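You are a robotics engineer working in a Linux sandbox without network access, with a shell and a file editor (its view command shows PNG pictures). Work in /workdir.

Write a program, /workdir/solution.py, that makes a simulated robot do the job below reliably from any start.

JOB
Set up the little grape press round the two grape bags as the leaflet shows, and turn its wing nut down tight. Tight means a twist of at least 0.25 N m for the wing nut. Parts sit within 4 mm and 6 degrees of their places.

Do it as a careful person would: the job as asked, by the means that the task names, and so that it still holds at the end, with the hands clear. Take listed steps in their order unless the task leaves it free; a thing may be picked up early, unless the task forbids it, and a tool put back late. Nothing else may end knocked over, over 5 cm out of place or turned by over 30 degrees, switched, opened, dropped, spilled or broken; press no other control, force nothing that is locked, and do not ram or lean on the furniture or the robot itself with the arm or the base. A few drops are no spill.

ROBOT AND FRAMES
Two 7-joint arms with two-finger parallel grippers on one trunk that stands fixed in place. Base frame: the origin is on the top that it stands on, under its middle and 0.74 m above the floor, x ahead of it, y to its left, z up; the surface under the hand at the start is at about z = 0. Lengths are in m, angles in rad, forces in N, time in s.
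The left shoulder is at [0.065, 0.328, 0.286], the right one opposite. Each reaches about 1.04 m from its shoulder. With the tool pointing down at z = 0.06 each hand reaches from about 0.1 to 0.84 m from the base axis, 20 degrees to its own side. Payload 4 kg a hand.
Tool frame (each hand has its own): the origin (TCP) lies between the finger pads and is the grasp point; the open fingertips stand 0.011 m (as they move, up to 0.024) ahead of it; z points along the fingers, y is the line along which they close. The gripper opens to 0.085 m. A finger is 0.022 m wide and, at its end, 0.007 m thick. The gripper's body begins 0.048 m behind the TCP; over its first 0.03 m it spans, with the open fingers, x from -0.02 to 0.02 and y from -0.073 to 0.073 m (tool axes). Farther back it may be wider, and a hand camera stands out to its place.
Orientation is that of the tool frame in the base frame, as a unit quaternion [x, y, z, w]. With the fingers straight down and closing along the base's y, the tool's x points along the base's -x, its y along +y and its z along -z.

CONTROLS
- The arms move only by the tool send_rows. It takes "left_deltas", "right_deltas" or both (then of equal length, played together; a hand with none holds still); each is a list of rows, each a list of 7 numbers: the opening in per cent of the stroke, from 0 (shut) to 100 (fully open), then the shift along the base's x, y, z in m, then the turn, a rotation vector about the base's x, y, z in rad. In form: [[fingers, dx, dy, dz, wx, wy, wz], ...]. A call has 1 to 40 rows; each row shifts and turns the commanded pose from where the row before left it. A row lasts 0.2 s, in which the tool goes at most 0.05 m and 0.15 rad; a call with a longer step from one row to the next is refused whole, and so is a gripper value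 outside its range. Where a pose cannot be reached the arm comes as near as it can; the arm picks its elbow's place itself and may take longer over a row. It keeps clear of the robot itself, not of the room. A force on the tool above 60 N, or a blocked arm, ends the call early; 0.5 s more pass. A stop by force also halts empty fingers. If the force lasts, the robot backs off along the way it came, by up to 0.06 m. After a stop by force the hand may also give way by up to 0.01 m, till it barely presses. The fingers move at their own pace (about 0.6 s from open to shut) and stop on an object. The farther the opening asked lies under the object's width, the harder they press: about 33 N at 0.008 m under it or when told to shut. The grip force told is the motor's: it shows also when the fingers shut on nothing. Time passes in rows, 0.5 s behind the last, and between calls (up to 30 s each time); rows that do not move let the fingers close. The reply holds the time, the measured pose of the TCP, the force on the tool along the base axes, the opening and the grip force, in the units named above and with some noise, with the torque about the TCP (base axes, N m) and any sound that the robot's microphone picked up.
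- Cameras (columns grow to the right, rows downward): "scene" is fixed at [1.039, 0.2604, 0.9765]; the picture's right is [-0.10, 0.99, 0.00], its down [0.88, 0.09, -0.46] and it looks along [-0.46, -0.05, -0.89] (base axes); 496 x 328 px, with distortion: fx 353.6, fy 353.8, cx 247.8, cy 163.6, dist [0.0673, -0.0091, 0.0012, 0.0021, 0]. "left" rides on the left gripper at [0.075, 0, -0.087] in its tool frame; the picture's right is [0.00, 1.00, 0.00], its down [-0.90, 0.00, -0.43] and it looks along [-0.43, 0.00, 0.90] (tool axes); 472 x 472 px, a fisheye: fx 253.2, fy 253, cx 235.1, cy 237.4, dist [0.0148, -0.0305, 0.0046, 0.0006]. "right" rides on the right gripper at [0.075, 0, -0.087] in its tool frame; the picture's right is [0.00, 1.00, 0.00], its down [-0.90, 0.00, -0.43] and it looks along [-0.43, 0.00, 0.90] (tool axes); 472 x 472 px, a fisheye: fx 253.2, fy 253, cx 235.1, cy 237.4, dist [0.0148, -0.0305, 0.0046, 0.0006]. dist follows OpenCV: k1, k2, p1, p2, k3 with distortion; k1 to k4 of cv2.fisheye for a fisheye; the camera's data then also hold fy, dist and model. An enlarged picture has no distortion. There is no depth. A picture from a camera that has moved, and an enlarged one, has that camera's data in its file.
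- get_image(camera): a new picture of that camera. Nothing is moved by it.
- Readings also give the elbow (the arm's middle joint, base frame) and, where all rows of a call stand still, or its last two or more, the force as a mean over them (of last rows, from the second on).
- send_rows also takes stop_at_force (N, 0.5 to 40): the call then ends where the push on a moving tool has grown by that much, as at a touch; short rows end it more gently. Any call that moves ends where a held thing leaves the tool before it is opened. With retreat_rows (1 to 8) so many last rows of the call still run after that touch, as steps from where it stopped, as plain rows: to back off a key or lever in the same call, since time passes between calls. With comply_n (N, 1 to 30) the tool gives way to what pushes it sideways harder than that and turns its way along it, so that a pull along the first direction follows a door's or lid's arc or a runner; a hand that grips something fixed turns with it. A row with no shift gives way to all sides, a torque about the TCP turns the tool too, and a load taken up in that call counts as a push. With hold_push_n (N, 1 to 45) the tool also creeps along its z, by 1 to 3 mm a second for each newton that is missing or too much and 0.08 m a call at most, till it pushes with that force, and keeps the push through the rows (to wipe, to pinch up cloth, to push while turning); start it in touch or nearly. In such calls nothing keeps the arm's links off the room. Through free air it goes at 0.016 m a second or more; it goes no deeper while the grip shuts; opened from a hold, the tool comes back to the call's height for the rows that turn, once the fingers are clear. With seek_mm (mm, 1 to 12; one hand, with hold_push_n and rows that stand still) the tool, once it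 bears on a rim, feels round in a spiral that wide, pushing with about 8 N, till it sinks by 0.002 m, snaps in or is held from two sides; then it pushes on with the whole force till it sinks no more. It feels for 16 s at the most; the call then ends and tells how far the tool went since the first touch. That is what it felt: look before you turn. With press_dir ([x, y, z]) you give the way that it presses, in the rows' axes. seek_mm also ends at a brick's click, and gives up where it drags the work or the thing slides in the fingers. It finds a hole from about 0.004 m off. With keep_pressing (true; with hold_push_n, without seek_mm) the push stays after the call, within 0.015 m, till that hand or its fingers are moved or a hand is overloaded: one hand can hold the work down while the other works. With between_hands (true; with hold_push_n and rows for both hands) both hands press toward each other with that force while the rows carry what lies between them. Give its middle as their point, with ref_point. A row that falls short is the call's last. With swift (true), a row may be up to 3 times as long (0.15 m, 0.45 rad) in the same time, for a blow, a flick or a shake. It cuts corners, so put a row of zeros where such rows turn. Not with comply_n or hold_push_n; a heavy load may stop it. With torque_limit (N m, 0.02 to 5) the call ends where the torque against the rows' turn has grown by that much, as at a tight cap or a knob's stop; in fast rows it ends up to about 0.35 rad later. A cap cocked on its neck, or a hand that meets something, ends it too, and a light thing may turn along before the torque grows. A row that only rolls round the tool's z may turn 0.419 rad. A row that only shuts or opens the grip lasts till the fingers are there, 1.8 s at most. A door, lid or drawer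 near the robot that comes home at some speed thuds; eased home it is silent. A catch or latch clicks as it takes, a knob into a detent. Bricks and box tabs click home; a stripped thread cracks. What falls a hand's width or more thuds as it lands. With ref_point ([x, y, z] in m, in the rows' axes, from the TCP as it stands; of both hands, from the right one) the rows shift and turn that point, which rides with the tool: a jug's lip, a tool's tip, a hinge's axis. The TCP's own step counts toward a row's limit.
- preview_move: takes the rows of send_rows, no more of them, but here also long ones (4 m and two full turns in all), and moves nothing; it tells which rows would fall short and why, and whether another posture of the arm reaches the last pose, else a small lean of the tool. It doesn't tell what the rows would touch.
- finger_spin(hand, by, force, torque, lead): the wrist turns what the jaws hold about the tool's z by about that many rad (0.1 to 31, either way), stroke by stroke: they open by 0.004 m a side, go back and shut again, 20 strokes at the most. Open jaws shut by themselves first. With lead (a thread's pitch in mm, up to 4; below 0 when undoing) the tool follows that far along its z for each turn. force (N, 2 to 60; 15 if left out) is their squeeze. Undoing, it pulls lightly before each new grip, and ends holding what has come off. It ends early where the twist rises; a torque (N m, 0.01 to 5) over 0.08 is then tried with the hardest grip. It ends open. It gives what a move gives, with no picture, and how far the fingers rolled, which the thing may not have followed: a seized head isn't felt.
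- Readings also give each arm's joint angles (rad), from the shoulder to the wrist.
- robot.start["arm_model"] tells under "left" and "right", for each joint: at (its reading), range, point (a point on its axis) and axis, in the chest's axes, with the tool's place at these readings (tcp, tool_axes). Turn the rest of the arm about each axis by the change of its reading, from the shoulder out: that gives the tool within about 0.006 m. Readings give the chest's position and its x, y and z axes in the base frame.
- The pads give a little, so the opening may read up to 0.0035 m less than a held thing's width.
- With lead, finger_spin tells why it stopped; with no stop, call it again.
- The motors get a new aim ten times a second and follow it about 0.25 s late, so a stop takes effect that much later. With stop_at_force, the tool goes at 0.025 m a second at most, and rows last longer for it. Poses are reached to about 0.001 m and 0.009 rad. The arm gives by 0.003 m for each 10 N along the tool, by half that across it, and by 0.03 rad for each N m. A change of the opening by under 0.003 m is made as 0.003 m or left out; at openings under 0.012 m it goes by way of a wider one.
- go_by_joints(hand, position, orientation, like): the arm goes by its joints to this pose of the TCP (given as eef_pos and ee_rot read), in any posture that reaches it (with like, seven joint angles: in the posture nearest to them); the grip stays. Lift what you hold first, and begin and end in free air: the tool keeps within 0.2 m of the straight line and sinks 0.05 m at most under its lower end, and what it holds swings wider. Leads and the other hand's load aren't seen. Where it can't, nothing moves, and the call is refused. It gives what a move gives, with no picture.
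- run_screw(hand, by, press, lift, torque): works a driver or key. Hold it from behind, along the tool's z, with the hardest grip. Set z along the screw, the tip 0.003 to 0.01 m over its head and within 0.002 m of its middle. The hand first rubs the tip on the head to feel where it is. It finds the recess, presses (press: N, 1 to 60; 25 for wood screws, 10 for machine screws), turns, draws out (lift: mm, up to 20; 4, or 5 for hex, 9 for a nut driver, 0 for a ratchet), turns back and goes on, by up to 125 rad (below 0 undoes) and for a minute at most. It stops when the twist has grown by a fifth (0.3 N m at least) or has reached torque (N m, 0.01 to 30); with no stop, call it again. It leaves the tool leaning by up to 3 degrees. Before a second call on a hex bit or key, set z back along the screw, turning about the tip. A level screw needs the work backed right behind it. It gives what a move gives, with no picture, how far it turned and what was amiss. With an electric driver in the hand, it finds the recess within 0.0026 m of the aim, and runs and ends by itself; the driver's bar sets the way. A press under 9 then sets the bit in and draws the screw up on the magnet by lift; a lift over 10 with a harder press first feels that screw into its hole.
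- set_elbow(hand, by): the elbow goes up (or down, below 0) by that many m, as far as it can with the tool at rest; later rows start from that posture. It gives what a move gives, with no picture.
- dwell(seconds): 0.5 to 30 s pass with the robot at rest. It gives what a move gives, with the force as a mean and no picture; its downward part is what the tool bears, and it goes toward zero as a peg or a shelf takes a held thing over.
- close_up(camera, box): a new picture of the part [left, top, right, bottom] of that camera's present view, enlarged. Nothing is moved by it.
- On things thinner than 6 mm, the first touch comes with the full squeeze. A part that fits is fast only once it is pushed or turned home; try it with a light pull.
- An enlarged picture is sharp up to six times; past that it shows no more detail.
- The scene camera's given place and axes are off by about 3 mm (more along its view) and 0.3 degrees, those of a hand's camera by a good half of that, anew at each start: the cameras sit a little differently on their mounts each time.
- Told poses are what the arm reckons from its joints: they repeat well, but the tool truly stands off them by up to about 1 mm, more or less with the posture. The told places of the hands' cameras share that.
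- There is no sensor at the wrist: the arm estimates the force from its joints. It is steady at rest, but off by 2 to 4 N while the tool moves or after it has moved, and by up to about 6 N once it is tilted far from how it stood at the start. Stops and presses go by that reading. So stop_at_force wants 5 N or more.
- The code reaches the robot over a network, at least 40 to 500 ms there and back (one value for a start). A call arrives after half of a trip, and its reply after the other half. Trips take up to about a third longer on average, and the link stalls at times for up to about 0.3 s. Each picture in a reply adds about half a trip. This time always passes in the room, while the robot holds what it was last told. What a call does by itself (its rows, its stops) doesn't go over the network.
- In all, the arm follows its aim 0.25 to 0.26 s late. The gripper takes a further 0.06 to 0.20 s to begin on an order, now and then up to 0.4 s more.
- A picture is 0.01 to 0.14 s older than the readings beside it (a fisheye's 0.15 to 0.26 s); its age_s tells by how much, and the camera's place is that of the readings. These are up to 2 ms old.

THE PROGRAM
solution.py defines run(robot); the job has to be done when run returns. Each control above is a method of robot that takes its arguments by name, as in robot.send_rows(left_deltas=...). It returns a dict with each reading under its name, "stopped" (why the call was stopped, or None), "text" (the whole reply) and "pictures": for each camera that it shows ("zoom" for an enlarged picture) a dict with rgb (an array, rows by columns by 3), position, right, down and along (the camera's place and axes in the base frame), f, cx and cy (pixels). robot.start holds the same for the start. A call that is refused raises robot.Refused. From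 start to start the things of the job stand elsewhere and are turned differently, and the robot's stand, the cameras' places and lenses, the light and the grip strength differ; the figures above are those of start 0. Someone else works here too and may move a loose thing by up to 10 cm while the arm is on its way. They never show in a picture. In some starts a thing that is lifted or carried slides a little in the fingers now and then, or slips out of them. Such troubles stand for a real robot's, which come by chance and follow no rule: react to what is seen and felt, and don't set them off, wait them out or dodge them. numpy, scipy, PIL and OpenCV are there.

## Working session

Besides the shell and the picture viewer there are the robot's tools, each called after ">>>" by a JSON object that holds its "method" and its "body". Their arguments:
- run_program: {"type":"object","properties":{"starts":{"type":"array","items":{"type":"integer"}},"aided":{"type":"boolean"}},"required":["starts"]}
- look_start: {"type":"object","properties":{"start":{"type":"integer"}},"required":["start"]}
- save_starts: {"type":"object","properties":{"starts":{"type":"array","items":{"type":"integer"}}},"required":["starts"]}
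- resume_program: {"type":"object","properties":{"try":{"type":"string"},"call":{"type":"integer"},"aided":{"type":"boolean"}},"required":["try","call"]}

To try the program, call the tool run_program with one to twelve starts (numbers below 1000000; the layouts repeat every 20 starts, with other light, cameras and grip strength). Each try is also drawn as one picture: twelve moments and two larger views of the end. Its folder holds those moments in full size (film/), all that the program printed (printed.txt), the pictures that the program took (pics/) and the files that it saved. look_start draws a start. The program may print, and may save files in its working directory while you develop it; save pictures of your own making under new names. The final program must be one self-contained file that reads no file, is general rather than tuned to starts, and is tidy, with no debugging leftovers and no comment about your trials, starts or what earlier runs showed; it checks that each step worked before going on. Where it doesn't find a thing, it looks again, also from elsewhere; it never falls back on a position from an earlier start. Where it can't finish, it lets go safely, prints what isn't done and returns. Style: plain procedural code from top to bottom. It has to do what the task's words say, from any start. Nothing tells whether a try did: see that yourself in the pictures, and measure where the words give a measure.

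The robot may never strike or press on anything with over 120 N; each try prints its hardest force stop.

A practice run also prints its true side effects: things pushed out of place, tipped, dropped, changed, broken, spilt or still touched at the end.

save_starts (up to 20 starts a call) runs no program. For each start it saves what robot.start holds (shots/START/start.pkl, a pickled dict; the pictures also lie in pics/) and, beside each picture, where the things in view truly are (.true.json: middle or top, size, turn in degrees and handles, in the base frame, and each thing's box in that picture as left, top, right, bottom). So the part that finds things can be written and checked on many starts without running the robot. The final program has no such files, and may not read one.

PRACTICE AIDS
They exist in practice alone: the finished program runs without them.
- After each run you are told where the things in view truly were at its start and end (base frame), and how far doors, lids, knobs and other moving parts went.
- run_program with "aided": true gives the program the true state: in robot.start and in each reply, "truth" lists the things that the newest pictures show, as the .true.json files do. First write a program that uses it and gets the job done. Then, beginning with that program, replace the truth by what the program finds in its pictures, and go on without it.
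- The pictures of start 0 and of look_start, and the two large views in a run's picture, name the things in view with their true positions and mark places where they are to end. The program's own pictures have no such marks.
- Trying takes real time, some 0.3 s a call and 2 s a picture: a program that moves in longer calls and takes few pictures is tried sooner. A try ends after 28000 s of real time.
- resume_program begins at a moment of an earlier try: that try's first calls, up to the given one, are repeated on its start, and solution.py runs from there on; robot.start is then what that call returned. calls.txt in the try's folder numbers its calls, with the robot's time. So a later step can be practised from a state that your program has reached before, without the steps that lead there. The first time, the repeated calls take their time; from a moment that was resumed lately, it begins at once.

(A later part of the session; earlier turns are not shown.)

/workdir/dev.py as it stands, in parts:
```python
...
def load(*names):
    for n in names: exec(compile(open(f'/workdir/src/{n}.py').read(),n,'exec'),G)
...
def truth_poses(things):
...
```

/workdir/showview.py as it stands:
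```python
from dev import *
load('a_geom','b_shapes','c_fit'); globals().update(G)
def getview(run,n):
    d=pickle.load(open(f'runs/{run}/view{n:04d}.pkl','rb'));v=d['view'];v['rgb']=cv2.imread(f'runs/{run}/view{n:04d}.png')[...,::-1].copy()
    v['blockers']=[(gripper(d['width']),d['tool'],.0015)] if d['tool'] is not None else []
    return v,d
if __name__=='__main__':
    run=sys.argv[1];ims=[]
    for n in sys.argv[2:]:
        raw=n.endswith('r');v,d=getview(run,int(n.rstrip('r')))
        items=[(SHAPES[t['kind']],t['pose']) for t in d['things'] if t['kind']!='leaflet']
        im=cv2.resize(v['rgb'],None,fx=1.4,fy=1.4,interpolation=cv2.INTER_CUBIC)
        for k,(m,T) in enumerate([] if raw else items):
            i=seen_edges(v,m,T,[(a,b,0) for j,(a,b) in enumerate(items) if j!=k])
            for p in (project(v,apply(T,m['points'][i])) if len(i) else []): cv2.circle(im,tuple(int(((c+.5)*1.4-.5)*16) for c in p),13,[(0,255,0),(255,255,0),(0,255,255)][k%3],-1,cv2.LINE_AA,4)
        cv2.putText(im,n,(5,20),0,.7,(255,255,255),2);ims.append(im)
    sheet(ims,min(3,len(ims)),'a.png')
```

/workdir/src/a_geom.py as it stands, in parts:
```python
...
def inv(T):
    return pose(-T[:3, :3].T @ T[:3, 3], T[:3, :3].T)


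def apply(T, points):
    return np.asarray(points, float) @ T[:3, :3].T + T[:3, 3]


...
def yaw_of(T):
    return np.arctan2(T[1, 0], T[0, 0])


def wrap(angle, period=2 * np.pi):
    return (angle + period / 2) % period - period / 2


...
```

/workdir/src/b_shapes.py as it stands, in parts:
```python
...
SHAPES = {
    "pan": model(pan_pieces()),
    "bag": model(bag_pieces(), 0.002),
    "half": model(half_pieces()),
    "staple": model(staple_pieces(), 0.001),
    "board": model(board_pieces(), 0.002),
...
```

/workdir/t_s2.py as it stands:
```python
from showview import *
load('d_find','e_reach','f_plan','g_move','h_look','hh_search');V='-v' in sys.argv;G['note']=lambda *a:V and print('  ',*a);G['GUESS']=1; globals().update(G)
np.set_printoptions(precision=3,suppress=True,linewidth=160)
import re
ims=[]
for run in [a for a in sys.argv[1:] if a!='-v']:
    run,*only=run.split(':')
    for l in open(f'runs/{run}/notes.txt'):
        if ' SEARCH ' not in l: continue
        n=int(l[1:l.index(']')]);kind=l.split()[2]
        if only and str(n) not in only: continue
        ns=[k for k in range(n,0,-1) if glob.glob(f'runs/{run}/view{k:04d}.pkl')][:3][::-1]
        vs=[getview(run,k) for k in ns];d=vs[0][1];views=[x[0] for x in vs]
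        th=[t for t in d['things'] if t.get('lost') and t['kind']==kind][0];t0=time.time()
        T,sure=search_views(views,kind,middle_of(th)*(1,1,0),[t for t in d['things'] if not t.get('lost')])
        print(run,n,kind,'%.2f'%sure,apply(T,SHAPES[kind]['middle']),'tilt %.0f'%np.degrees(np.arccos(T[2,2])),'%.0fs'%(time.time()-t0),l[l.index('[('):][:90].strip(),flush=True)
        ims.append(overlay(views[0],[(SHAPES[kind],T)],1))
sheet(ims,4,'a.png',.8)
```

```bash
cd /workdir && python t_err.py runs/028_start* runs/026_start* runs/027_start* | cut -c1-420; cat t_err.py
```

```text
runs/028_start100 bag(0.2,1.3,0|0) bag(0.9,-0.4,0|0) hal(-0.6,0.6,0|0) hal(0.3,0.5,0|0) sta(-1.3,0.7,0|3) sta(0.4,1.1,0|3) boa(-0.3,1.0,0|1) boa(0.8,0.7,-0|1) blo(-0.5,0.3,0|1) blo(0.8,-0.0,0|1) blo(-1.3,1.0,0|0) blo(0.3,0.8,0|0) pla(0.2,0.8,0|0) nut(0.2,0.8,0|0)
runs/028_start101 bag(1.1,-0.2,0|0) bag(0.6,-0.1,0|0) hal(-0.8,-1.2,0|0) hal(-0.6,0.1,0|0) sta(-1.0,-0.9,0|2) sta(-0.4,-0.2,0|3) boa(-0.0,-1.0,0|-1) boa(0.0,-0.4,0|0) blo(-0.3,0.1,0|-0) blo(-0.8,0.2,0|0) blo(-0.6,-0.3,0|0) blo(0.1,-0.3,0|0) pla(-0.1,0.4,-0|0) nut(0.4,-0.4,0|0)
runs/028_start102 bag(3.0,-1.7,-0|-1) bag(0.9,0.2,-0|0) hal(1.4,0.3,-0|0) hal(-0.3,-0.5,0|0) sta(-0.0,0.1,-0|-2) sta(1.1,-0.3,-0|0) boa(3.6,0.8,-0|-2) boa(-1.3,0.9,-0|-1) blo(-0.3,-0.0,-0|0) blo(0.3,-0.0,-0|-1) blo(0.9,-1.4,-0|-2) blo(0.0,0.3,-0|-1) pla(-0.5,-0.5,-0|0) nut(0.5,-0.6,-0|0)
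runs/028_start103 bag(0.0,0.5,-0|0) bag(0.4,-0.3,-0|1) hal(0.2,-0.3,0|1) hal(1.7,0.5,0|0) sta(2.0,0.7,-0|2) sta(1.9,-1.3,-0|1) boa(0.1,-0.5,-0|0) boa(1.1,0.0,-0|0) blo(0.9,-0.4,-0|1) blo(0.9,-0.8,-0|0) blo(2.1,-0.6,-0|0) blo(0.4,-1.3,-0|0) pla(-0.5,0.8,-0|0) nut(0.2,0.1,-0|0)
runs/028_start104 bag(-1.6,-0.1,0|0) bag(1.1,-0.3,0|1) hal(-0.5,-0.1,0|1) hal(-0.8,0.3,0|1) sta(-0.6,1.3,0|-1) sta(-0.6,-1.0,0|0) boa(1.0,-0.9,0|1) boa(-0.7,-0.1,0|1) blo(0.3,-0.3,-0|1) blo(0.7,0.1,0|-0) blo(0.7,-1.0,0|1) blo(-1.0,-0.8,0|1) pla(0.2,-1.2,0|0) nut(-0.6,-0.6,0|0)
runs/028_start109 bag(-0.0,-0.2,0|1) bag(-0.0,-1.0,0|0) hal(0.7,-0.3,0|0) hal(-0.0,-0.2,0|0) sta(0.4,-0.6,0|1) sta(1.1,-0.6,0|0) boa(-0.0,-1.2,0|0) boa(-0.0,0.1,0|0) blo(-0.0,0.8,0|-1) blo(0.0,0.8,0|-1) blo(-0.0,-0.6,0|0) blo(2.1,-1.3,0|0) pla(-0.0,0.1,-0|0) nut(-0.7,-0.6,0|0)
runs/028_start113 bag(0.0,-0.6,0|0) bag(0.0,-0.6,0|1) hal(0.0,-0.9,0|-1) hal(-1.0,-0.3,0|-1) sta(-1.2,-1.6,0|-2) sta(-0.8,0.4,0|-1) boa(0.0,-1.1,0|0) boa(0.0,-0.1,0|-1) blo(0.0,-1.6,0|-1) blo(1.0,-0.6,0|0) blo(-1.0,-1.6,0|-1) blo(-1.0,-0.6,0|-1) pla(0.0,-0.6,0|0) nut(0.0,-0.6,0|0)
runs/028_start116 bag(-0.2,-0.6,0|1) bag(-0.1,0.4,0|1) hal(0.3,-0.8,0|1) hal(-0.6,-0.4,0|0) sta(0.2,0.9,0|-2) sta(-0.5,-1.1,0|-1) boa(0.6,0.0,0|0) boa(0.0,-0.2,0|0) blo(0.4,-0.1,0|1) blo(0.4,-1.1,0|1) blo(-1.2,0.4,0|0) blo(-1.2,0.3,0|0) pla(1.3,0.5,0|0) nut(0.3,0.4,0|0)
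runs/028_start118 bag(-0.0,1.2,0|0) bag(0.7,-0.3,0|0) hal(0.7,-0.3,0|0) hal(-1.4,1.3,0|0) sta(-1.1,0.8,0|-3) sta(-0.4,0.8,0|-5) boa(0.7,-0.5,0|0) boa(-0.7,0.8,0|-1) blo(-0.0,0.8,0|0) blo(0.0,0.8,0|0) blo(-1.4,-0.6,0|-1) blo(-0.7,-1.3,0|0) pla(0.0,0.1,0|0) nut(0.0,0.1,-0|0)
runs/028_start119 bag(0.0,-0.2,0|1) bag(0.7,-0.3,0|1) hal(0.0,-1.0,0|1) hal(1.4,-0.2,0|1) sta(-0.3,0.1,0|3) sta(1.1,-2.0,0|2) boa(0.0,-1.2,0|1) boa(-0.7,0.8,0|0) blo(-0.0,-0.6,0|1) blo(0.0,-0.6,0|1) blo(0.0,-0.6,0|1) blo(2.1,-1.3,0|0) pla(0.7,-0.6,0|0) nut(0.0,0.1,0|0)
runs/026_start65 bag(0.1,0.6,0|0) bag(0.5,0.4,0|0) hal(-0.2,-0.9,0|1) hal(-0.7,0.5,0|1) sta(-0.9,1.4,0|-2) sta(0.8,-2.5,0|-2) boa(-0.5,-1.2,0|1) boa(0.5,1.4,0|1) blo(-0.6,2.2,0|1) blo(-0.9,-1.8,0|1) blo(1.4,-1.3,0|0) blo(0.5,-0.6,0|1) pla(-0.8,-1.2,0|0) nut(-0.1,-0.6,0|0)
runs/026_start66 bag(-0.5,-0.6,-0|-1) bag(-0.4,0.4,-0|0) hal(0.2,0.1,-0|-1) hal(-2.1,-0.4,-0|-1) sta(-1.5,-1.7,-0|1) sta(-0.3,1.4,-0|-1) boa(-0.5,-1.1,-0|-1) boa(0.7,-0.1,-0|0) blo(-1.4,-1.6,-0|0) blo(-0.4,-2.6,-0|1) blo(-3.4,-0.7,-1|-1) blo(-1.4,-0.7,-0|-1) pla(-0.5,0.4,-1|0) nut(-0.4,-0.6,-0|0)
runs/026_start67 bag(-0.1,-1.5,0|-1) bag(-0.2,0.4,0|0) hal(0.6,-0.8,0|-1) hal(0.1,-0.4,0|0) sta(-0.1,-0.5,0|-1) sta(0.9,0.3,0|0) boa(0.0,-2.0,0|0) boa(-1.4,-0.1,0|0) blo(0.7,-3.7,0|-1) blo(-0.2,0.5,0|-1) blo(-0.1,0.5,0|-1) blo(-0.2,-0.6,0|-1) pla(0.8,-0.6,0|0) nut(-0.2,-0.6,0|0)
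runs/026_start68 bag(-0.8,0.5,0|0) bag(-1.6,1.1,0|0) hal(-1.8,0.4,0|1) hal(0.2,0.5,0|0) sta(-0.8,1.7,0|2) sta(0.6,-0.7,0|3) boa(-0.8,-0.5,0|0) boa(0.6,1.5,0|0) blo(0.2,1.1,0|1) blo(-0.5,2.6,0|1) blo(-0.1,0.8,0|0) blo(1.2,1.6,0|1) pla(-0.5,1.5,0|0) nut(0.2,0.8,0|0)
runs/026_start70 bag(0.8,0.5,0|0) bag(0.1,-0.3,0|-1) hal(1.8,-1.0,0|0) hal(-0.9,-0.1,0|0) sta(-0.6,-0.7,0|-3) sta(0.7,-1.2,0|-3) boa(0.8,-0.5,0|-1) boa(-1.4,-0.6,0|0) blo(1.2,0.5,0|0) blo(-0.3,-0.3,0|-1) blo(0.7,0.1,0|0) blo(1.5,-1.4,0|-1) pla(1.2,0.8,0|0) nut(0.4,0.1,-0|0)
runs/026_start71 bag(-0.0,-0.9,0|0) bag(0.3,-1.0,0|0) hal(0.5,-1.0,0|0) hal(1.2,-0.9,0|0) sta(0.9,-1.2,0|2) sta(1.6,-1.3,0|3) boa(0.7,-2.6,0|0) boa(-0.3,-0.6,0|0) blo(1.2,-2.9,0|1) blo(0.5,-0.4,0|0) blo(0.7,-0.6,0|0) blo(2.4,0.2,0|0) pla(0.5,-2.0,0|0) nut(0.5,-0.6,0|0)
runs/026_start72 bag(1.0,0.4,0|0) bag(0.0,-0.6,0|0) hal(-1.0,0.1,0|1) hal(1.0,0.7,0|1) sta(-0.2,1.4,0|2) sta(0.2,-1.6,0|1) boa(-1.0,-0.1,0|2) boa(1.0,0.9,0|0) blo(-0.0,-0.6,0|2) blo(1.0,-2.6,0|0) blo(0.0,-0.6,0|1) blo(4.0,0.4,0|1) pla(1.0,-0.6,-0|0) nut(0.0,0.4,0|0)
runs/026_start74 bag(0.9,1.2,0|-1) bag(0.1,-1.2,0|-1) hal(0.4,-0.3,0|0) hal(0.6,0.3,0|1) sta(-0.6,0.1,0|-1) sta(0.4,-1.7,0|0) boa(0.1,-0.7,0|0) boa(0.9,0.7,-0|-1) blo(0.4,0.6,0|0) blo(0.8,-2.0,0|-1) blo(-1.4,-1.0,0|0) blo(2.4,1.0,0|0) pla(-0.0,1.0,0|0) nut(0.2,-0.4,0|0)
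runs/026_start75 bag(1.8,-0.5,0|0) bag(0.9,0.4,0|0) hal(-0.7,0.1,0|0) hal(1.4,0.7,0|0) sta(-0.8,0.8,0|2) sta(0.4,-0.0,0|4) boa(-0.4,-0.0,0|2) boa(0.0,-0.2,0|1) blo(1.5,-2.0,0|0) blo(-0.7,-0.1,0|0) blo(0.8,0.5,0|1) blo(-0.1,-0.6,0|0) pla(1.4,-0.5,0|0) nut(0.3,0.4,0|0)
runs/026_start77 bag(1.5,-0.5,0|1) bag(0.6,-0.6,0|0) hal(0.2,0.1,0|1) hal(0.9,-0.3,0|1) sta(-0.7,2.3,0|0) sta(-0.2,-1.6,0|0) boa(0.4,-0.0,0|1) boa(0.6,1.9,0|0) blo(0.5,1.4,0|1) blo(0.6,-1.6,0|2) blo(2.5,0.5,0|1) blo(-0.5,1.4,0|1) pla(0.5,0.4,0|0) nut(-0.5,0.4,0|0)
runs/027_start86 bag(-0.5,-0.6,-0|0) bag(-0.4,-0.6,-0|0) hal(-0.8,-0.9,-0|-1) hal(-1.1,-0.3,-0|-1) sta(-0.5,-1.6,-0|1) sta(-0.3,0.4,-0|1) boa(-0.5,-2.1,-0|-1) boa(-2.3,-0.2,-0|-1) blo(0.6,-0.6,-0|-1) blo(-1.5,2.3,-0|-2) blo(2.6,-0.5,-0|-1) blo(-1.4,-0.7,-0|-2) pla(0.5,0.4,-0|0) nut(-0.4,-0.6,-0|0)
runs/027_start87 bag(0.9,-0.6,0|0) bag(0.8,0.3,0|0) hal(0.6,0.2,0|-1) hal(-0.9,-0.3,0|-1) sta(-0.3,-2.5,0|-4) sta(-0.0,1.4,0|-3) boa(0.1,-1.0,0|0) boa(0.7,0.8,0|0) blo(-0.1,-0.6,0|-1) blo(-0.2,-0.5,0|-1) blo(1.9,-0.6,0|-2) blo(0.8,-0.7,0|-1) pla(-0.1,0.4,0|0) nut(-0.2,-0.6,-0|0)
"""true placing errors (pan frame) from the last truth that shows each part, aided runs only"""
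from dev import *
load('a_geom','b_shapes','c_fit','d_find','e_reach','f_plan'); globals().update(G)
np.set_printoptions(precision=1,suppress=True,linewidth=200)
def errors(run):
    last={};pan=None
    for f in sorted(glob.glob(f'runs/{run}/view*.pkl')):
        d=pickle.load(open(f,'rb'))
        for k,T,t in truth_poses(d['truth'] or []):
            if k=='pan': pan=T
        if pan is None: continue
        for k,T,t in truth_poses(d['truth'] or []):
            if k in('pan','leaflet'): continue
            m=apply(inv(pan)@T,SHAPES[k]['middle'])
            for step,(kind,places) in enumerate(STEPS):
                for n,P in enumerate(places):
                    if kind=='nut': P=flat(0,0,NUT_SEAT)
                    e=m-apply(P,SHAPES[k]['middle'])
                    if kind==k and np.linalg.norm(e)<.012:
                        a=np.degrees(wrap(yaw_of(inv(pan@P)@T),np.pi)) if k not in('plate','nut') else 0
                        last[step,n]=(e*1000,a,t.get('tilt',0))
    return last
if __name__=='__main__':
    for run in sys.argv[1:]:
        L=errors(run.replace('runs/',''))
        print(run,' '.join('%s(%.1f,%.1f,%.0f|%.0f%s)'%(STEPS[s][0][:3],*e,a,'t%d'%t if t>1 else '') for (s,n),(e,a,t) in sorted(L.items())))
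```

```bash
cd /workdir && timeout 560 python t_s2.py 026_start65 026_start70 026_start75 028_start104 025_start62 025_start63 025_start64 2>&1 | cut -c1-200
```

```text
026_start65 276 block 0.85 [0.781 0.225 0.01 ] tilt 2 3s [([0.428, 0.108, 0.153], -132.0, 0), ([0.392, 0.105, 0.131], -41.0, 0), ([0.427, 0.151, 0.
026_start70 309 plate 0.89 [-0.047 -0.235  0.013] tilt 0 3s [([-0.047, -0.235, 0.013], -90.0, 0)]
026_start75 146 staple 0.87 [0.506 0.431 0.006] tilt 90 6s [([0.58, 0.258, 0.033], 180.0, 0), ([0.506, 0.43, 0.005], -150.0, 90)]
028_start104 294 plate 0.85 [ 0.047 -0.137  0.012] tilt 0 3s [([0.047, -0.137, 0.013], -86.0, 0)]
025_start62 158 staple 0.89 [0.19  0.401 0.005] tilt 87 6s [([0.19, 0.402, 0.005], 19.0, 90), ([0.301, 0.207, 0.128], -87.0, 0)]
025_start62 166 staple 0.91 [0.19  0.401 0.005] tilt 89 5s [([0.19, 0.402, 0.005], 19.0, 90), ([0.301, 0.207, 0.128], -87.0, 0)]
025_start62 174 staple 0.90 [0.19  0.401 0.005] tilt 87 5s [([0.19, 0.402, 0.005], 19.0, 90), ([0.301, 0.207, 0.128], -87.0, 0)]
025_start62 204 staple 0.92 [0.19  0.401 0.004] tilt 87 6s [([0.19, 0.402, 0.005], 19.0, 90), ([0.301, 0.207, 0.128], -87.0, 0)]
025_start62 212 staple 0.92 [0.19  0.401 0.005] tilt 89 6s [([0.19, 0.402, 0.005], 19.0, 90), ([0.301, 0.207, 0.128], -87.0, 0)]
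025_start63 154 staple 0.88 [0.472 0.342 0.005] tilt 88 6s [([0.327, 0.132, 0.128], -133.0, 0), ([0.473, 0.342, 0.005], -119.0, 90)]
025_start63 223 staple 0.89 [ 0.406 -0.102  0.005] tilt 90 6s [([0.328, 0.133, 0.128], -132.0, 0), ([0.406, -0.101, 0.005], -149.0, 90)]
025_start63 323 block 0.77 [0.42  0.202 0.142] tilt 15 17s [([0.358, -0.048, 0.011], 165.0, 0), ([0.219, -0.3, 0.011], -103.0, 0), ([0.42, 0.202, 0.1
025_start63 404 block 0.87 [0.627 0.363 0.011] tilt 1 3s [([0.363, 0.173, 0.131], -45.0, 0), ([0.407, 0.173, 0.153], -133.0, 0), ([0.406, 0.213, 0.
025_start63 444 plate 0.77 [0.511 0.362 0.013] tilt 0 12s [([0.511, 0.362, 0.013], -86.0, 0)]
025_start63 484 nut 0.74 [0.537 0.455 0.017] tilt 90 10s [([0.538, 0.455, 0.017], -81.0, 90)]
025_start63 492 nut 0.75 [0.537 0.455 0.018] tilt 89 10s [([0.538, 0.455, 0.017], -81.0, 90)]
025_start63 500 nut 0.75 [0.537 0.455 0.017] tilt 90 11s [([0.538, 0.455, 0.017], -81.0, 90)]
025_start63 528 nut 0.74 [0.537 0.455 0.017] tilt 90 10s [([0.538, 0.455, 0.017], -81.0, 90)]
025_start63 536 nut 0.76 [0.538 0.455 0.018] tilt 84 11s [([0.538, 0.455, 0.017], -81.0, 90)]
025_start64 166 staple 0.80 [0.429 0.087 0.065] tilt 52 55s [([0.532, 0.173, 0.128], 36.0, 0), ([0.429, 0.088, 0.064], 64.0, 52)]
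025_start64 176 staple 0.80 [0.429 0.087 0.065] tilt 53 58s [([0.532, 0.173, 0.128], 36.0, 0), ([0.429, 0.088, 0.064], 64.0, 52)]
025_start64 186 staple 0.80 [0.429 0.087 0.065] tilt 53 57s [([0.532, 0.173, 0.128], 36.0, 0), ([0.429, 0.088, 0.064], 64.0, 52)]
025_start64 232 staple 0.80 [0.429 0.087 0.066] tilt 53 59s [([0.508, 0.308, 0.005], -150.0, 90), ([0.429, 0.088, 0.064], 63.0, 52)]
025_start64 279 staple 0.85 [0.424 0.083 0.057] tilt 90 7s [([0.508, 0.308, 0.005], -150.0, 90), ([0.425, 0.083, 0.057], 39.0, 90)]
025_start64 287 staple 0.86 [0.424 0.082 0.058] tilt 90 7s [([0.508, 0.308, 0.005], -150.0, 90), ([0.425, 0.083, 0.057], 39.0, 90)]
025_start64 295 staple 0.85 [0.424 0.082 0.058] tilt 90 7s [([0.508, 0.308, 0.005], -150.0, 90), ([0.425, 0.083, 0.057], 39.0, 90)]
025_start64 354 staple 0.86 [0.424 0.082 0.057] tilt 90 65s [([0.508, 0.308, 0.005], -150.0, 90), ([0.425, 0.083, 0.057], 39.0, 90)]
025_start64 362 staple 0.85 [0.424 0.082 0.058] tilt 90 6s [([0.508, 0.308, 0.005], -150.0, 90), ([0.425, 0.083, 0.057], 39.0, 90)]
025_start64 370 staple 0.86 [0.424 0.082 0.058] tilt 90 66s [([0.508, 0.308, 0.005], -150.0, 90), ([0.425, 0.083, 0.057], 39.0, 90)]
025_start64 399 staple 0.81 [0.424 0.082 0.056] tilt 89 7s [([0.508, 0.308, 0.005], -150.0, 90), ([0.425, 0.083, 0.057], 39.0, 90)]
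025_start64 409 staple 0.84 [0.424 0.082 0.058] tilt 90 7s [([0.508, 0.308, 0.005], -150.0, 90), ([0.425, 0.083, 0.057], 39.0, 90)]
```

```bash
cd /workdir && grep -nE "plan|load|press|lower|check|grip|mount|calibrate" runs/028_start102/notes.txt | cut -c1-220 | sed -n 1,90p
```

```text
13:[29] calibrate right [((0.92), 757), ((0.95), 740), ((0.95), 754)]
14:[29]   mount [-1.079, -0.521, 0.876] [-0.052, -0.097, -0.039] pan [0.293, 0.291] 96.442 [-0.031, -0.014, -0.091, 0.002, 0.049, 0.096, 0.029, -0.034, -0.023]
19:[37] calibrate left [((0.92), 759), ((0.92), 764), ((0.94), 760)]
20:[37]   mount [2.221, -1.422, -3.255] [-0.084, -0.074, -0.046] pan [0.293, 0.292] 96.353 [-0.047, -0.062, 0.169, -0.022, 0.048, -0.077, 0.069, 0.014, -0.052]
22:[37] plan bag right 1.6 [0.27, 0.096, 0.0] 0.062 [1.076, 0.384, 0.058, 0.0, -0.209, 0.197] False
27:[46] grip 0.039 35.7 [0.0, 0.004]
28:[48] load bag 1.0 0 1 [-0.266, 1.865] [-0.086, 0.801, 0.07] [0.606, -2.171, 0.012] w 0.039
30:[51] load bag 1.0 0 1 [-0.737, 0.646] [-0.728, -0.012, -0.343] [0.04, 1.079, 0.063] w 0.039
31:[51] press 0.95 0 [0.479, -0.579, 0.0] 0.0 0.261
32:[54] lower [-0.696, 0.191, 0.45] None [-0.9, 0.1, 0.0]
33:[58] press 0.98 0 [-0.411, 0.338, 0.0] 0.0 0.017
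34:[58] check bag 0.99 0 [-0.604, 0.632, -0.093] [0.022, -0.022, 0.191]
35:[58] plan bag left 3.9 [0.379, 0.535, 0.0] 0.062 [0.479, 0.532, 0.043, 0.0, 0.419, -0.225] False
40:[67] grip 0.037 36.1 [0.001, 0.007]
41:[69] load bag 1.0 0 1 [0.692, 1.806] [0.159, -0.246, 0.235] [0.334, 0.452, -0.162] w 0.037
43:[72] load bag 0.99 0 1 [0.795, 3.415] [-0.254, -0.168, -0.122] [0.812, 2.389, -1.824] w 0.037
44:[72] press 0.77 0 [0.598, 0.307, 0.0] 0.0 -0.025
45:[75] lower [0.626, -0.08, 1.66] None [-0.4, 2.7, 4.2]
46:[79] press 0.8 0 [-0.158, 0.108, 0.0] 0.0 -0.097
47:[79] check bag 0.97 0 [1.117, 1.064, 0.295] [0.004, -0.122, -0.496]
48:[79] plan half left 1.0 [0.066, 0.074, 0.0] 0.04 [-1.401, 0.37, 0.117, 0.0, 0.314, -0.301] False
52:[86] grip 0.011 35.8 [0.0, 0.007]
53:[88] load half 0.73 0 30 [-0.167, 1.24] [-0.731, -1.122, -0.179] [-1.079, -0.361, 0.246] w 0.011
55:[91] load half 0.72 0 30 [1.003, 0.647] [0.478, -0.186, 0.534] [0.071, 0.386, -0.093] w 0.011
56:[91] press 0.82 0 [-0.252, -0.019, 0.0] 0.0 0.248
57:[94] lower [0.095, 0.287, -0.325] None [-1.6, 1.4, -1.1]
58:[98] press 0.9 0 [0.098, 0.013, 0.0] 0.0 -0.512
59:[98] check half 0.83 0 [0.71, 0.492, -1.591] [0.116, -0.556, 0.197]
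60:[98] plan half left 3.2 [0.195, 0.526, 0.0] 0.04 [1.048, 0.385, 0.102, 0.0, 0.419, -0.361] False
64:[105] grip 0.011 36.2 [0.0, 0.006]
65:[107] load half 0.73 0 30 [0.133, 1.038] [-0.211, -1.419, 0.026] [-0.987, -0.006, 0.223] w 0.011
67:[110] load half 0.78 0 1 [-0.277, 0.169] [-0.256, 0.434, -0.146] [-0.114, 0.4, -0.048] w 0.011
68:[110] press 0.72 0 [-0.689, -0.896, 0.0] 0.0 0.18
69:[113] lower [0.149, -0.719, 0.765] None [0.9, 0.6, -1.7]
70:[117] press 0.79 0 [-0.144, 0.591, 0.0] 0.0 0.317
71:[117] check half 0.88 0 [0.305, -0.428, -1.558] [-0.149, -0.525, -0.216]
72:[117] plan staple right 0.6 [0.482, 0.258, 0.004] 0.054 [1.069, 0.667, 0.075, 0.0, -0.314, -1.044] False
77:[127] grip 0.034 35.9 [0.001, 0.005]
78:[129] load staple 0.92 0 1 [-0.253, 0.103] [-0.205, 0.617, -0.145] [-0.453, -0.149, -0.599] w 0.034
80:[132] load staple 0.98 0 1 [-0.554, 1.979] [-0.391, -0.536, -0.287] [0.415, -2.566, 0.581] w 0.034
81:[132] press 0.88 0 [0.734, -0.848, 0.0] 0.0 -0.217
83:[135] lower [-0.27, -0.28, 0.333] None [-0.2, 0.3, 0.7]
84:[139] press 0.91 0 [-0.536, 0.476, 0.0] 0.0 -0.085
85:[139] check staple 0.94 0 [0.935, 0.174, 0.207] [-0.083, 0.223, 1.488]
86:[139] plan staple left 0.9 [0.479, 0.341, 0.004] 0.054 [0.012, 0.52, 0.075, 0.0, 0.314, -0.065] False
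91:[147] grip 0.034 35.4 [0.001, 0.005]
92:[149] load staple 0.96 0 1 [-0.036, 2.274] [0.025, -0.331, 0.111] [-0.813, -0.103, 0.006] w 0.034
94:[152] load staple 0.99 0 1 [-0.973, 2.281] [-0.715, 0.581, -0.446] [-0.302, 0.629, -0.067] w 0.034
95:[152] press 0.71 0 [0.03, -0.71, 0.0] 0.0 -0.039
97:[155] lower [-0.075, 0.098, 0.374] None [-1.6, 0.6, 1.5]
98:[159] press 0.74 0 [-0.357, 1.246, 0.0] 0.0 -0.568
99:[159] check staple 0.9 0 [-0.582, -0.772, 1.373] [-0.064, -0.269, 1.663]
100:[159] plan board left 3.6 [0.416, 0.661, 0.0] 0.04 [0.837, 0.529, 0.066, 0.0, 0.105, 0.267] False
104:[166] grip 0.02 35.2 [0.002, 0.007]
105:[168] load board 0.95 0 1 [-0.123, 2.221] [-0.737, 0.047, -0.303] [-1.071, 0.683, 0.035] w 0.02
107:[172] load board 0.93 0 1 [-0.356, 1.837] [-0.931, -0.686, -0.401] [0.518, 0.833, 0.005] w 0.02
108:[172] press 0.72 0 [0.953, -0.277, 0.0] 0.0 0.207
109:[175] lower [-0.627, -0.186, 1.144] None [-0.2, 0.7, 2.0]
110:[179] press 0.85 0 [-0.327, 0.365, 0.0] 0.0 0.169
111:[179] check board 0.9 0 [0.143, -1.919, 0.642] [-0.694, -0.155, -0.642]
112:[179] plan board left 5.5 [0.261, -0.068, 0.0] 0.04 [-0.92, 0.402, 0.058, 0.0, -0.209, -0.816] False
116:[186] grip 0.02 35.8 [0.001, 0.01]
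117:[188] load board 0.97 0 1 [0.31, 1.471] [-0.155, 0.451, 0.003] [-0.699, -1.571, -0.243] w 0.02
119:[192] load board 0.99 0 1 [0.898, 1.198] [0.405, 0.357, 0.439] [-0.234, 0.644, 0.02] w 0.02
120:[192] press 0.74 0 [-0.248, -0.567, 0.0] 0.0 -0.679
121:[195] lower [-0.733, -0.329, 2.159] stopped in row 14 (left hand): the force [-0.4, -0.3, 0.8]
122:[199] press 0.81 0 [-0.148, 1.098, 0.0] 0.0 -0.007
123:[199] check board 0.91 0 [-0.799, 2.561, 0.48] [-0.754, -0.349, -0.895]
124:[199] plan block right 2.6 [0.404, -0.064, 0.0] 0.042 [0.652, 0.521, 0.048, 0.0, 0.209, -0.033] False
129:[208] grip 0.022 36.4 [0.001, 0.004]
130:[210] load block 1.0 0 1 [0.767, 4.372] [-0.105, 0.273, -0.008] [0.052, 1.327, 0.198] w 0.022
132:[214] load block 1.0 0 30 [1.272, 4.564] [0.94, -1.68, 0.716] [0.177, -1.244, -0.176] w 0.022
133:[214] press 0.73 0 [0.191, -1.343, 0.0] 0.0 0.466
134:[217] lower [-0.086, 0.287, -0.273] None [-0.2, 0.4, 1.3]
135:[221] press 0.85 0 [-0.303, 0.079, 0.0] 0.0 -0.212
136:[221] check block 0.94 0 [-0.163, -0.255, 0.055] [0.093, -0.051, 0.363]
137:[221] plan block left 3.5 [0.507, 0.443, 0.0] 0.042 [0.074, 0.419, 0.051, 0.0, 0.209, -1.983] False
142:[230] grip 0.022 35.9 [0.001, 0.003]
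143:[232] load block 1.0 0 1 [-0.226, 3.67] [-0.524, -0.507, -0.3] [0.149, 1.348, -0.152] w 0.022
145:[235] load block 0.99 0 1 [1.961, 4.706] [0.98, 0.446, 1.997] [-0.182, -1.757, 0.411] w 0.022
146:[235] press 0.71 0 [-0.872, 0.24, 0.0] 0.0 0.511
147:[238] lower [-0.173, 0.152, 0.036] None [-0.4, 0.7, 0.9]
148:[242] press 0.77 0 [0.478, 0.942, 0.0] 0.0 0.095
149:[242] check block 0.89 0 [1.017, -0.426, 0.406] [0.049, 0.255, -0.192]
150:[242] plan block left 1.5 [0.426, 0.085, 0.0] 0.042 [-0.461, 0.427, 0.05, 0.0, -0.105, -1.397] False
154:[249] grip 0.022 35.2 [0.001, 0.007]
155:[251] load block 1.0 0 1 [0.179, 2.261] [0.521, -0.146, 0.429] [-0.022, -2.007, -0.042] w 0.022
157:[255] load block 1.0 0 1 [-0.123, 1.358] [0.09, 0.372, 0.098] [0.181, 1.724, 0.165] w 0.022
158:[255] press 0.71 0 [0.277, 0.156, 0.0] 0.0 -0.279
159:[258] lower [-0.096, -0.035, -0.033] None [-0.9, 1.1, -0.2]
```

```bash
cd /workdir && python - <<'E'
from dev import *
load('a_geom','b_shapes','c_fit','d_find','e_reach','f_plan'); globals().update(G)
np.set_printoptions(precision=1,suppress=True,linewidth=200)
run='028_start102'
pan=None
for f in sorted(glob.glob(f'runs/{run}/view*.pkl')):
    d=pickle.load(open(f,'rb'))
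    tp=truth_poses(d['truth'] or [])
    for k,T,t in tp:
        if k=='pan': pan=T;pt=t
    if pan is None: continue
    out=[]
    for k,T,t in tp:
        if k in('bag','board'):
            m=apply(inv(pan)@T,SHAPES[k]['middle'])
            if np.hypot(*m[:2])<.06: out.append('%s %s %.0f'%(k,m*1000,np.degrees(wrap(yaw_of(inv(pan)@T),np.pi))))
    n=int(f[-8:-4])
    if out and (n<220 or n%5==0): print(n,pt['centre'],pt['yaw'],out)
E
```

```text
50 [0.305, 0.293, 0.105] 97.0 ['bag [  0.6 -49.   94. ] 0']
51 [0.305, 0.293, 0.105] 97.0 ['bag [  0.6 -49.   94. ] 0']
58 [0.305, 0.293, 0.105] 97.0 ['bag [  0.9 -29.8  65. ] 0']
62 [0.305, 0.293, 0.105] 97.0 ['bag [  0.9 -29.8  65. ] 0']
64 [0.305, 0.293, 0.105] 97.0 ['bag [  0.9 -29.8  65. ] 0']
69 [0.305, 0.293, 0.105] 97.0 ['bag [  0.9 -29.8  65. ] 0']
71 [0.305, 0.293, 0.105] 97.0 ['bag [  0.9 -29.8  65. ] 0', 'bag [ 2.7 50.5 91. ] 0']
72 [0.305, 0.293, 0.105] 97.0 ['bag [  0.9 -29.8  65. ] 0', 'bag [ 2.7 50.5 91. ] 0']
79 [0.305, 0.293, 0.105] 97.0 ['bag [  0.9 -29.8  65. ] 0', 'bag [ 3.  28.3 65. ] -1']
81 [0.305, 0.293, 0.105] 97.0 ['bag [  0.9 -29.8  65. ] 0', 'bag [ 3.  28.3 65. ] -1']
83 [0.305, 0.293, 0.105] 97.0 ['bag [  0.9 -29.8  65. ] 0', 'bag [ 3.  28.3 65. ] -1']
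88 [0.305, 0.293, 0.105] 97.0 ['bag [  0.9 -29.8  65. ] 0', 'bag [ 3.  28.3 65. ] -1']
90 [0.305, 0.293, 0.105] 97.0 ['bag [  0.9 -29.8  65. ] 0', 'bag [ 3.  28.3 65. ] -1']
91 [0.305, 0.293, 0.105] 97.0 ['bag [  0.9 -29.8  65. ] 0', 'bag [ 3.  28.3 65. ] -1']
98 [0.305, 0.293, 0.105] 97.0 ['bag [  0.9 -29.8  65. ] 0', 'bag [ 3.  28.3 65. ] -1']
100 [0.305, 0.293, 0.105] 97.0 ['bag [  0.9 -29.8  65. ] 0', 'bag [ 3.  28.3 65. ] -1']
102 [0.305, 0.293, 0.105] 97.0 ['bag [  0.9 -29.8  65. ] 0', 'bag [ 3.  28.3 65. ] -1']
107 [0.305, 0.293, 0.105] 97.0 ['bag [  0.9 -29.8  65. ] 0', 'bag [ 3.  28.3 65. ] -1']
109 [0.305, 0.293, 0.105] 97.0 ['bag [  0.9 -29.8  65. ] 0', 'bag [ 3.  28.3 65. ] -1']
110 [0.305, 0.293, 0.105] 97.0 ['bag [  0.9 -29.8  65. ] 0', 'bag [ 3.  28.3 65. ] -1']
117 [0.305, 0.293, 0.105] 97.0 ['bag [  0.9 -29.8  65. ] 0', 'bag [ 3.  28.3 65. ] -1']
122 [0.305, 0.293, 0.105] 97.0 ['bag [  0.9 -29.8  65. ] 0', 'bag [ 3.  28.3 65. ] -1']
124 [0.305, 0.293, 0.105] 97.0 ['bag [  0.9 -29.8  65. ] 0', 'bag [ 3.  28.3 65. ] -1']
129 [0.305, 0.293, 0.105] 97.0 ['bag [  0.9 -29.8  65. ] 0', 'bag [ 3.  28.3 65. ] -1']
131 [0.305, 0.293, 0.105] 97.0 ['bag [  0.9 -29.8  65. ] 0', 'bag [ 3.  28.3 65. ] -1']
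132 [0.305, 0.293, 0.105] 97.0 ['bag [  0.9 -29.8  65. ] 0', 'bag [ 3.  28.3 65. ] -1']
139 [0.305, 0.293, 0.105] 97.0 ['bag [  0.9 -29.8  65. ] 0', 'bag [ 3.  28.3 65. ] -1']
142 [0.305, 0.293, 0.105] 97.0 ['bag [  0.9 -29.8  65. ] 0', 'bag [ 3.  28.3 65. ] -1']
144 [0.305, 0.293, 0.105] 97.0 ['bag [  0.9 -29.8  65. ] 0', 'bag [ 3.  28.3 65. ] -1']
149 [0.305, 0.293, 0.105] 97.0 ['bag [  0.9 -29.8  65. ] 0', 'bag [ 3.  28.3 65. ] -1']
151 [0.305, 0.293, 0.105] 97.0 ['bag [  0.9 -29.8  65. ] 0', 'bag [ 3.  28.3 65. ] -1']
152 [0.305, 0.293, 0.105] 97.0 ['bag [  0.9 -29.8  65. ] 0', 'bag [ 3.  28.3 65. ] -1']
159 [0.305, 0.293, 0.105] 97.0 ['bag [  0.9 -29.8  65. ] 0', 'bag [ 3.  28.3 65. ] -1']
161 [0.305, 0.293, 0.105] 97.0 ['bag [  0.9 -29.8  65. ] 0', 'bag [ 3.  28.3 65. ] -1']
163 [0.305, 0.293, 0.105] 97.0 ['bag [  0.9 -29.8  65. ] 0', 'bag [ 3.  28.3 65. ] -1']
168 [0.305, 0.293, 0.105] 97.0 ['bag [  0.9 -29.8  65. ] 0', 'bag [ 3.  28.3 65. ] -1']
171 [0.305, 0.293, 0.105] 97.0 ['bag [  0.9 -29.8  65. ] 0', 'bag [ 3.  28.3 65. ] -1', 'board [  0.1 -52.9 166. ] -1']
172 [0.305, 0.293, 0.105] 97.0 ['bag [  0.9 -29.8  65. ] 0', 'bag [ 3.  28.3 65. ] -1', 'board [  0.1 -52.9 166. ] -1']
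179 [0.305, 0.293, 0.105] 97.0 ['bag [  0.9 -29.8  65. ] 0', 'bag [ 3.  28.3 65. ] -1', 'board [ -0.3 -31.7 105. ] -1']
181 [0.305, 0.293, 0.105] 97.0 ['bag [  0.9 -29.8  65. ] 0', 'bag [ 3.  28.3 65. ] -1', 'board [ -0.3 -31.7 105. ] -1']
183 [0.305, 0.293, 0.105] 97.0 ['bag [  0.9 -29.8  65. ] 0', 'bag [ 3.  28.3 65. ] -1', 'board [ -0.3 -31.7 105. ] -1']
188 [0.305, 0.293, 0.105] 97.0 ['bag [  0.9 -29.8  65. ] 0', 'bag [ 3.  28.3 65. ] -1', 'board [ -0.3 -31.7 105. ] -1']
191 [0.305, 0.293, 0.105] 97.0 ['bag [  0.9 -29.8  65. ] 0', 'board [  1.8  51.6 165. ] -1', 'bag [ 3.  28.3 65. ] -1', 'board [ -0.3 -31.7 105. ] -1']
192 [0.305, 0.293, 0.105] 97.0 ['bag [  0.9 -29.8  65. ] 0', 'board [  1.8  51.6 165. ] -1', 'bag [ 3.  28.3 65. ] -1', 'board [ -0.3 -31.7 105. ] -1']
199 [0.305, 0.293, 0.105] 97.0 ['bag [  0.9 -29.8  65. ] 0', 'board [  3.6  33.3 105. ] -2', 'bag [ 3.  28.3 65. ] -1', 'board [ -0.3 -31.7 105. ] -1']
203 [0.305, 0.293, 0.105] 97.0 ['bag [  0.9 -29.8  65. ] 0', 'board [  3.6  33.3 105. ] -2', 'bag [ 3.  28.3 65. ] -1', 'board [ -0.3 -31.7 105. ] -1']
205 [0.305, 0.293, 0.105] 97.0 ['bag [  0.9 -29.8  65. ] 0', 'board [  3.6  33.3 105. ] -2', 'bag [ 3.  28.3 65. ] -1', 'board [ -0.3 -31.7 105. ] -1']
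210 [0.305, 0.293, 0.105] 97.0 ['bag [  0.9 -29.8  65. ] 0', 'board [  3.6  33.3 105. ] -2', 'bag [ 3.  28.3 65. ] -1', 'board [ -0.3 -31.7 105. ] -1']
213 [0.305, 0.293, 0.105] 97.0 ['bag [  0.9 -29.8  65. ] 0', 'board [  3.6  33.3 105. ] -2', 'bag [ 3.  28.3 65. ] -1', 'board [ -0.3 -31.7 105. ] -1']
214 [0.305, 0.293, 0.105] 97.0 ['bag [  0.9 -29.8  65. ] 0', 'board [  3.6  33.3 105. ] -2', 'bag [ 3.  28.3 65. ] -1', 'board [ -0.3 -31.7 105. ] -1']
225 [0.305, 0.293, 0.105] 97.0 ['bag [  0.9 -29.8  65. ] 0', 'board [  3.6  33.3 105. ] -2', 'bag [ 3.  28.3 65. ] -1', 'board [ -0.3 -31.7 105. ] -1']
235 [0.305, 0.293, 0.105] 97.0 ['bag [  0.9 -29.8  65. ] 0', 'board [  3.6  33.3 105. ] -2', 'bag [ 3.  28.3 65. ] -1', 'board [ -0.3 -31.7 105. ] -1']
255 [0.305, 0.293, 0.105] 97.0 ['bag [  0.9 -29.8  65. ] 0', 'board [  3.6  33.3 105. ] -2', 'bag [ 3.  28.3 65. ] -1', 'board [ -0.3 -31.7 105. ] -1']
285 [0.305, 0.293, 0.105] 97.0 ['bag [  0.9 -29.8  65. ] 0', 'board [  3.6  33.3 105. ] -2', 'bag [ 3.  28.3 65. ] -1', 'board [ -0.3 -31.7 105. ] -1']
290 [0.305, 0.293, 0.105] 97.0 ['bag [  0.9 -29.8  65. ] 0', 'board [  3.6  33.3 105. ] -2', 'bag [ 3.  28.3 65. ] -1', 'board [ -0.3 -31.7 105. ] -1']
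300 [0.305, 0.293, 0.105] 97.0 ['bag [  0.9 -29.8  65. ] 0', 'board [  3.6  33.3 105. ] -2', 'bag [ 3.  28.3 65. ] -1', 'board [ -0.3 -31.7 105. ] -1']
320 [0.305, 0.293, 0.105] 97.0 ['bag [  0.9 -29.8  65. ] 0', 'board [  3.6  33.3 105. ] -2', 'bag [ 3.  28.3 65. ] -1', 'board [ -0.3 -31.7 105. ] -1']
360 [0.305, 0.293, 0.105] 97.0 ['bag [  0.9 -29.8  65. ] 0', 'board [  3.6  33.3 105. ] -2', 'bag [ 3.  28.3 65. ] -1', 'board [ -0.3 -31.7 105. ] -1']
400 [0.305, 0.293, 0.105] 97.0 ['bag [  0.9 -29.8  65. ] 0', 'board [  3.5  32.3 105. ] -2', 'bag [ 3.  28.3 65. ] -1', 'board [ -0.3 -31.7 105. ] -1']
```

```bash
cd /workdir && python showview.py 028_start102 71 72 79 58 && ls -la v/a.png
```

```text
-rw-r--r-- 1 agent agent 2137735 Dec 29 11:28 v/a.png
```

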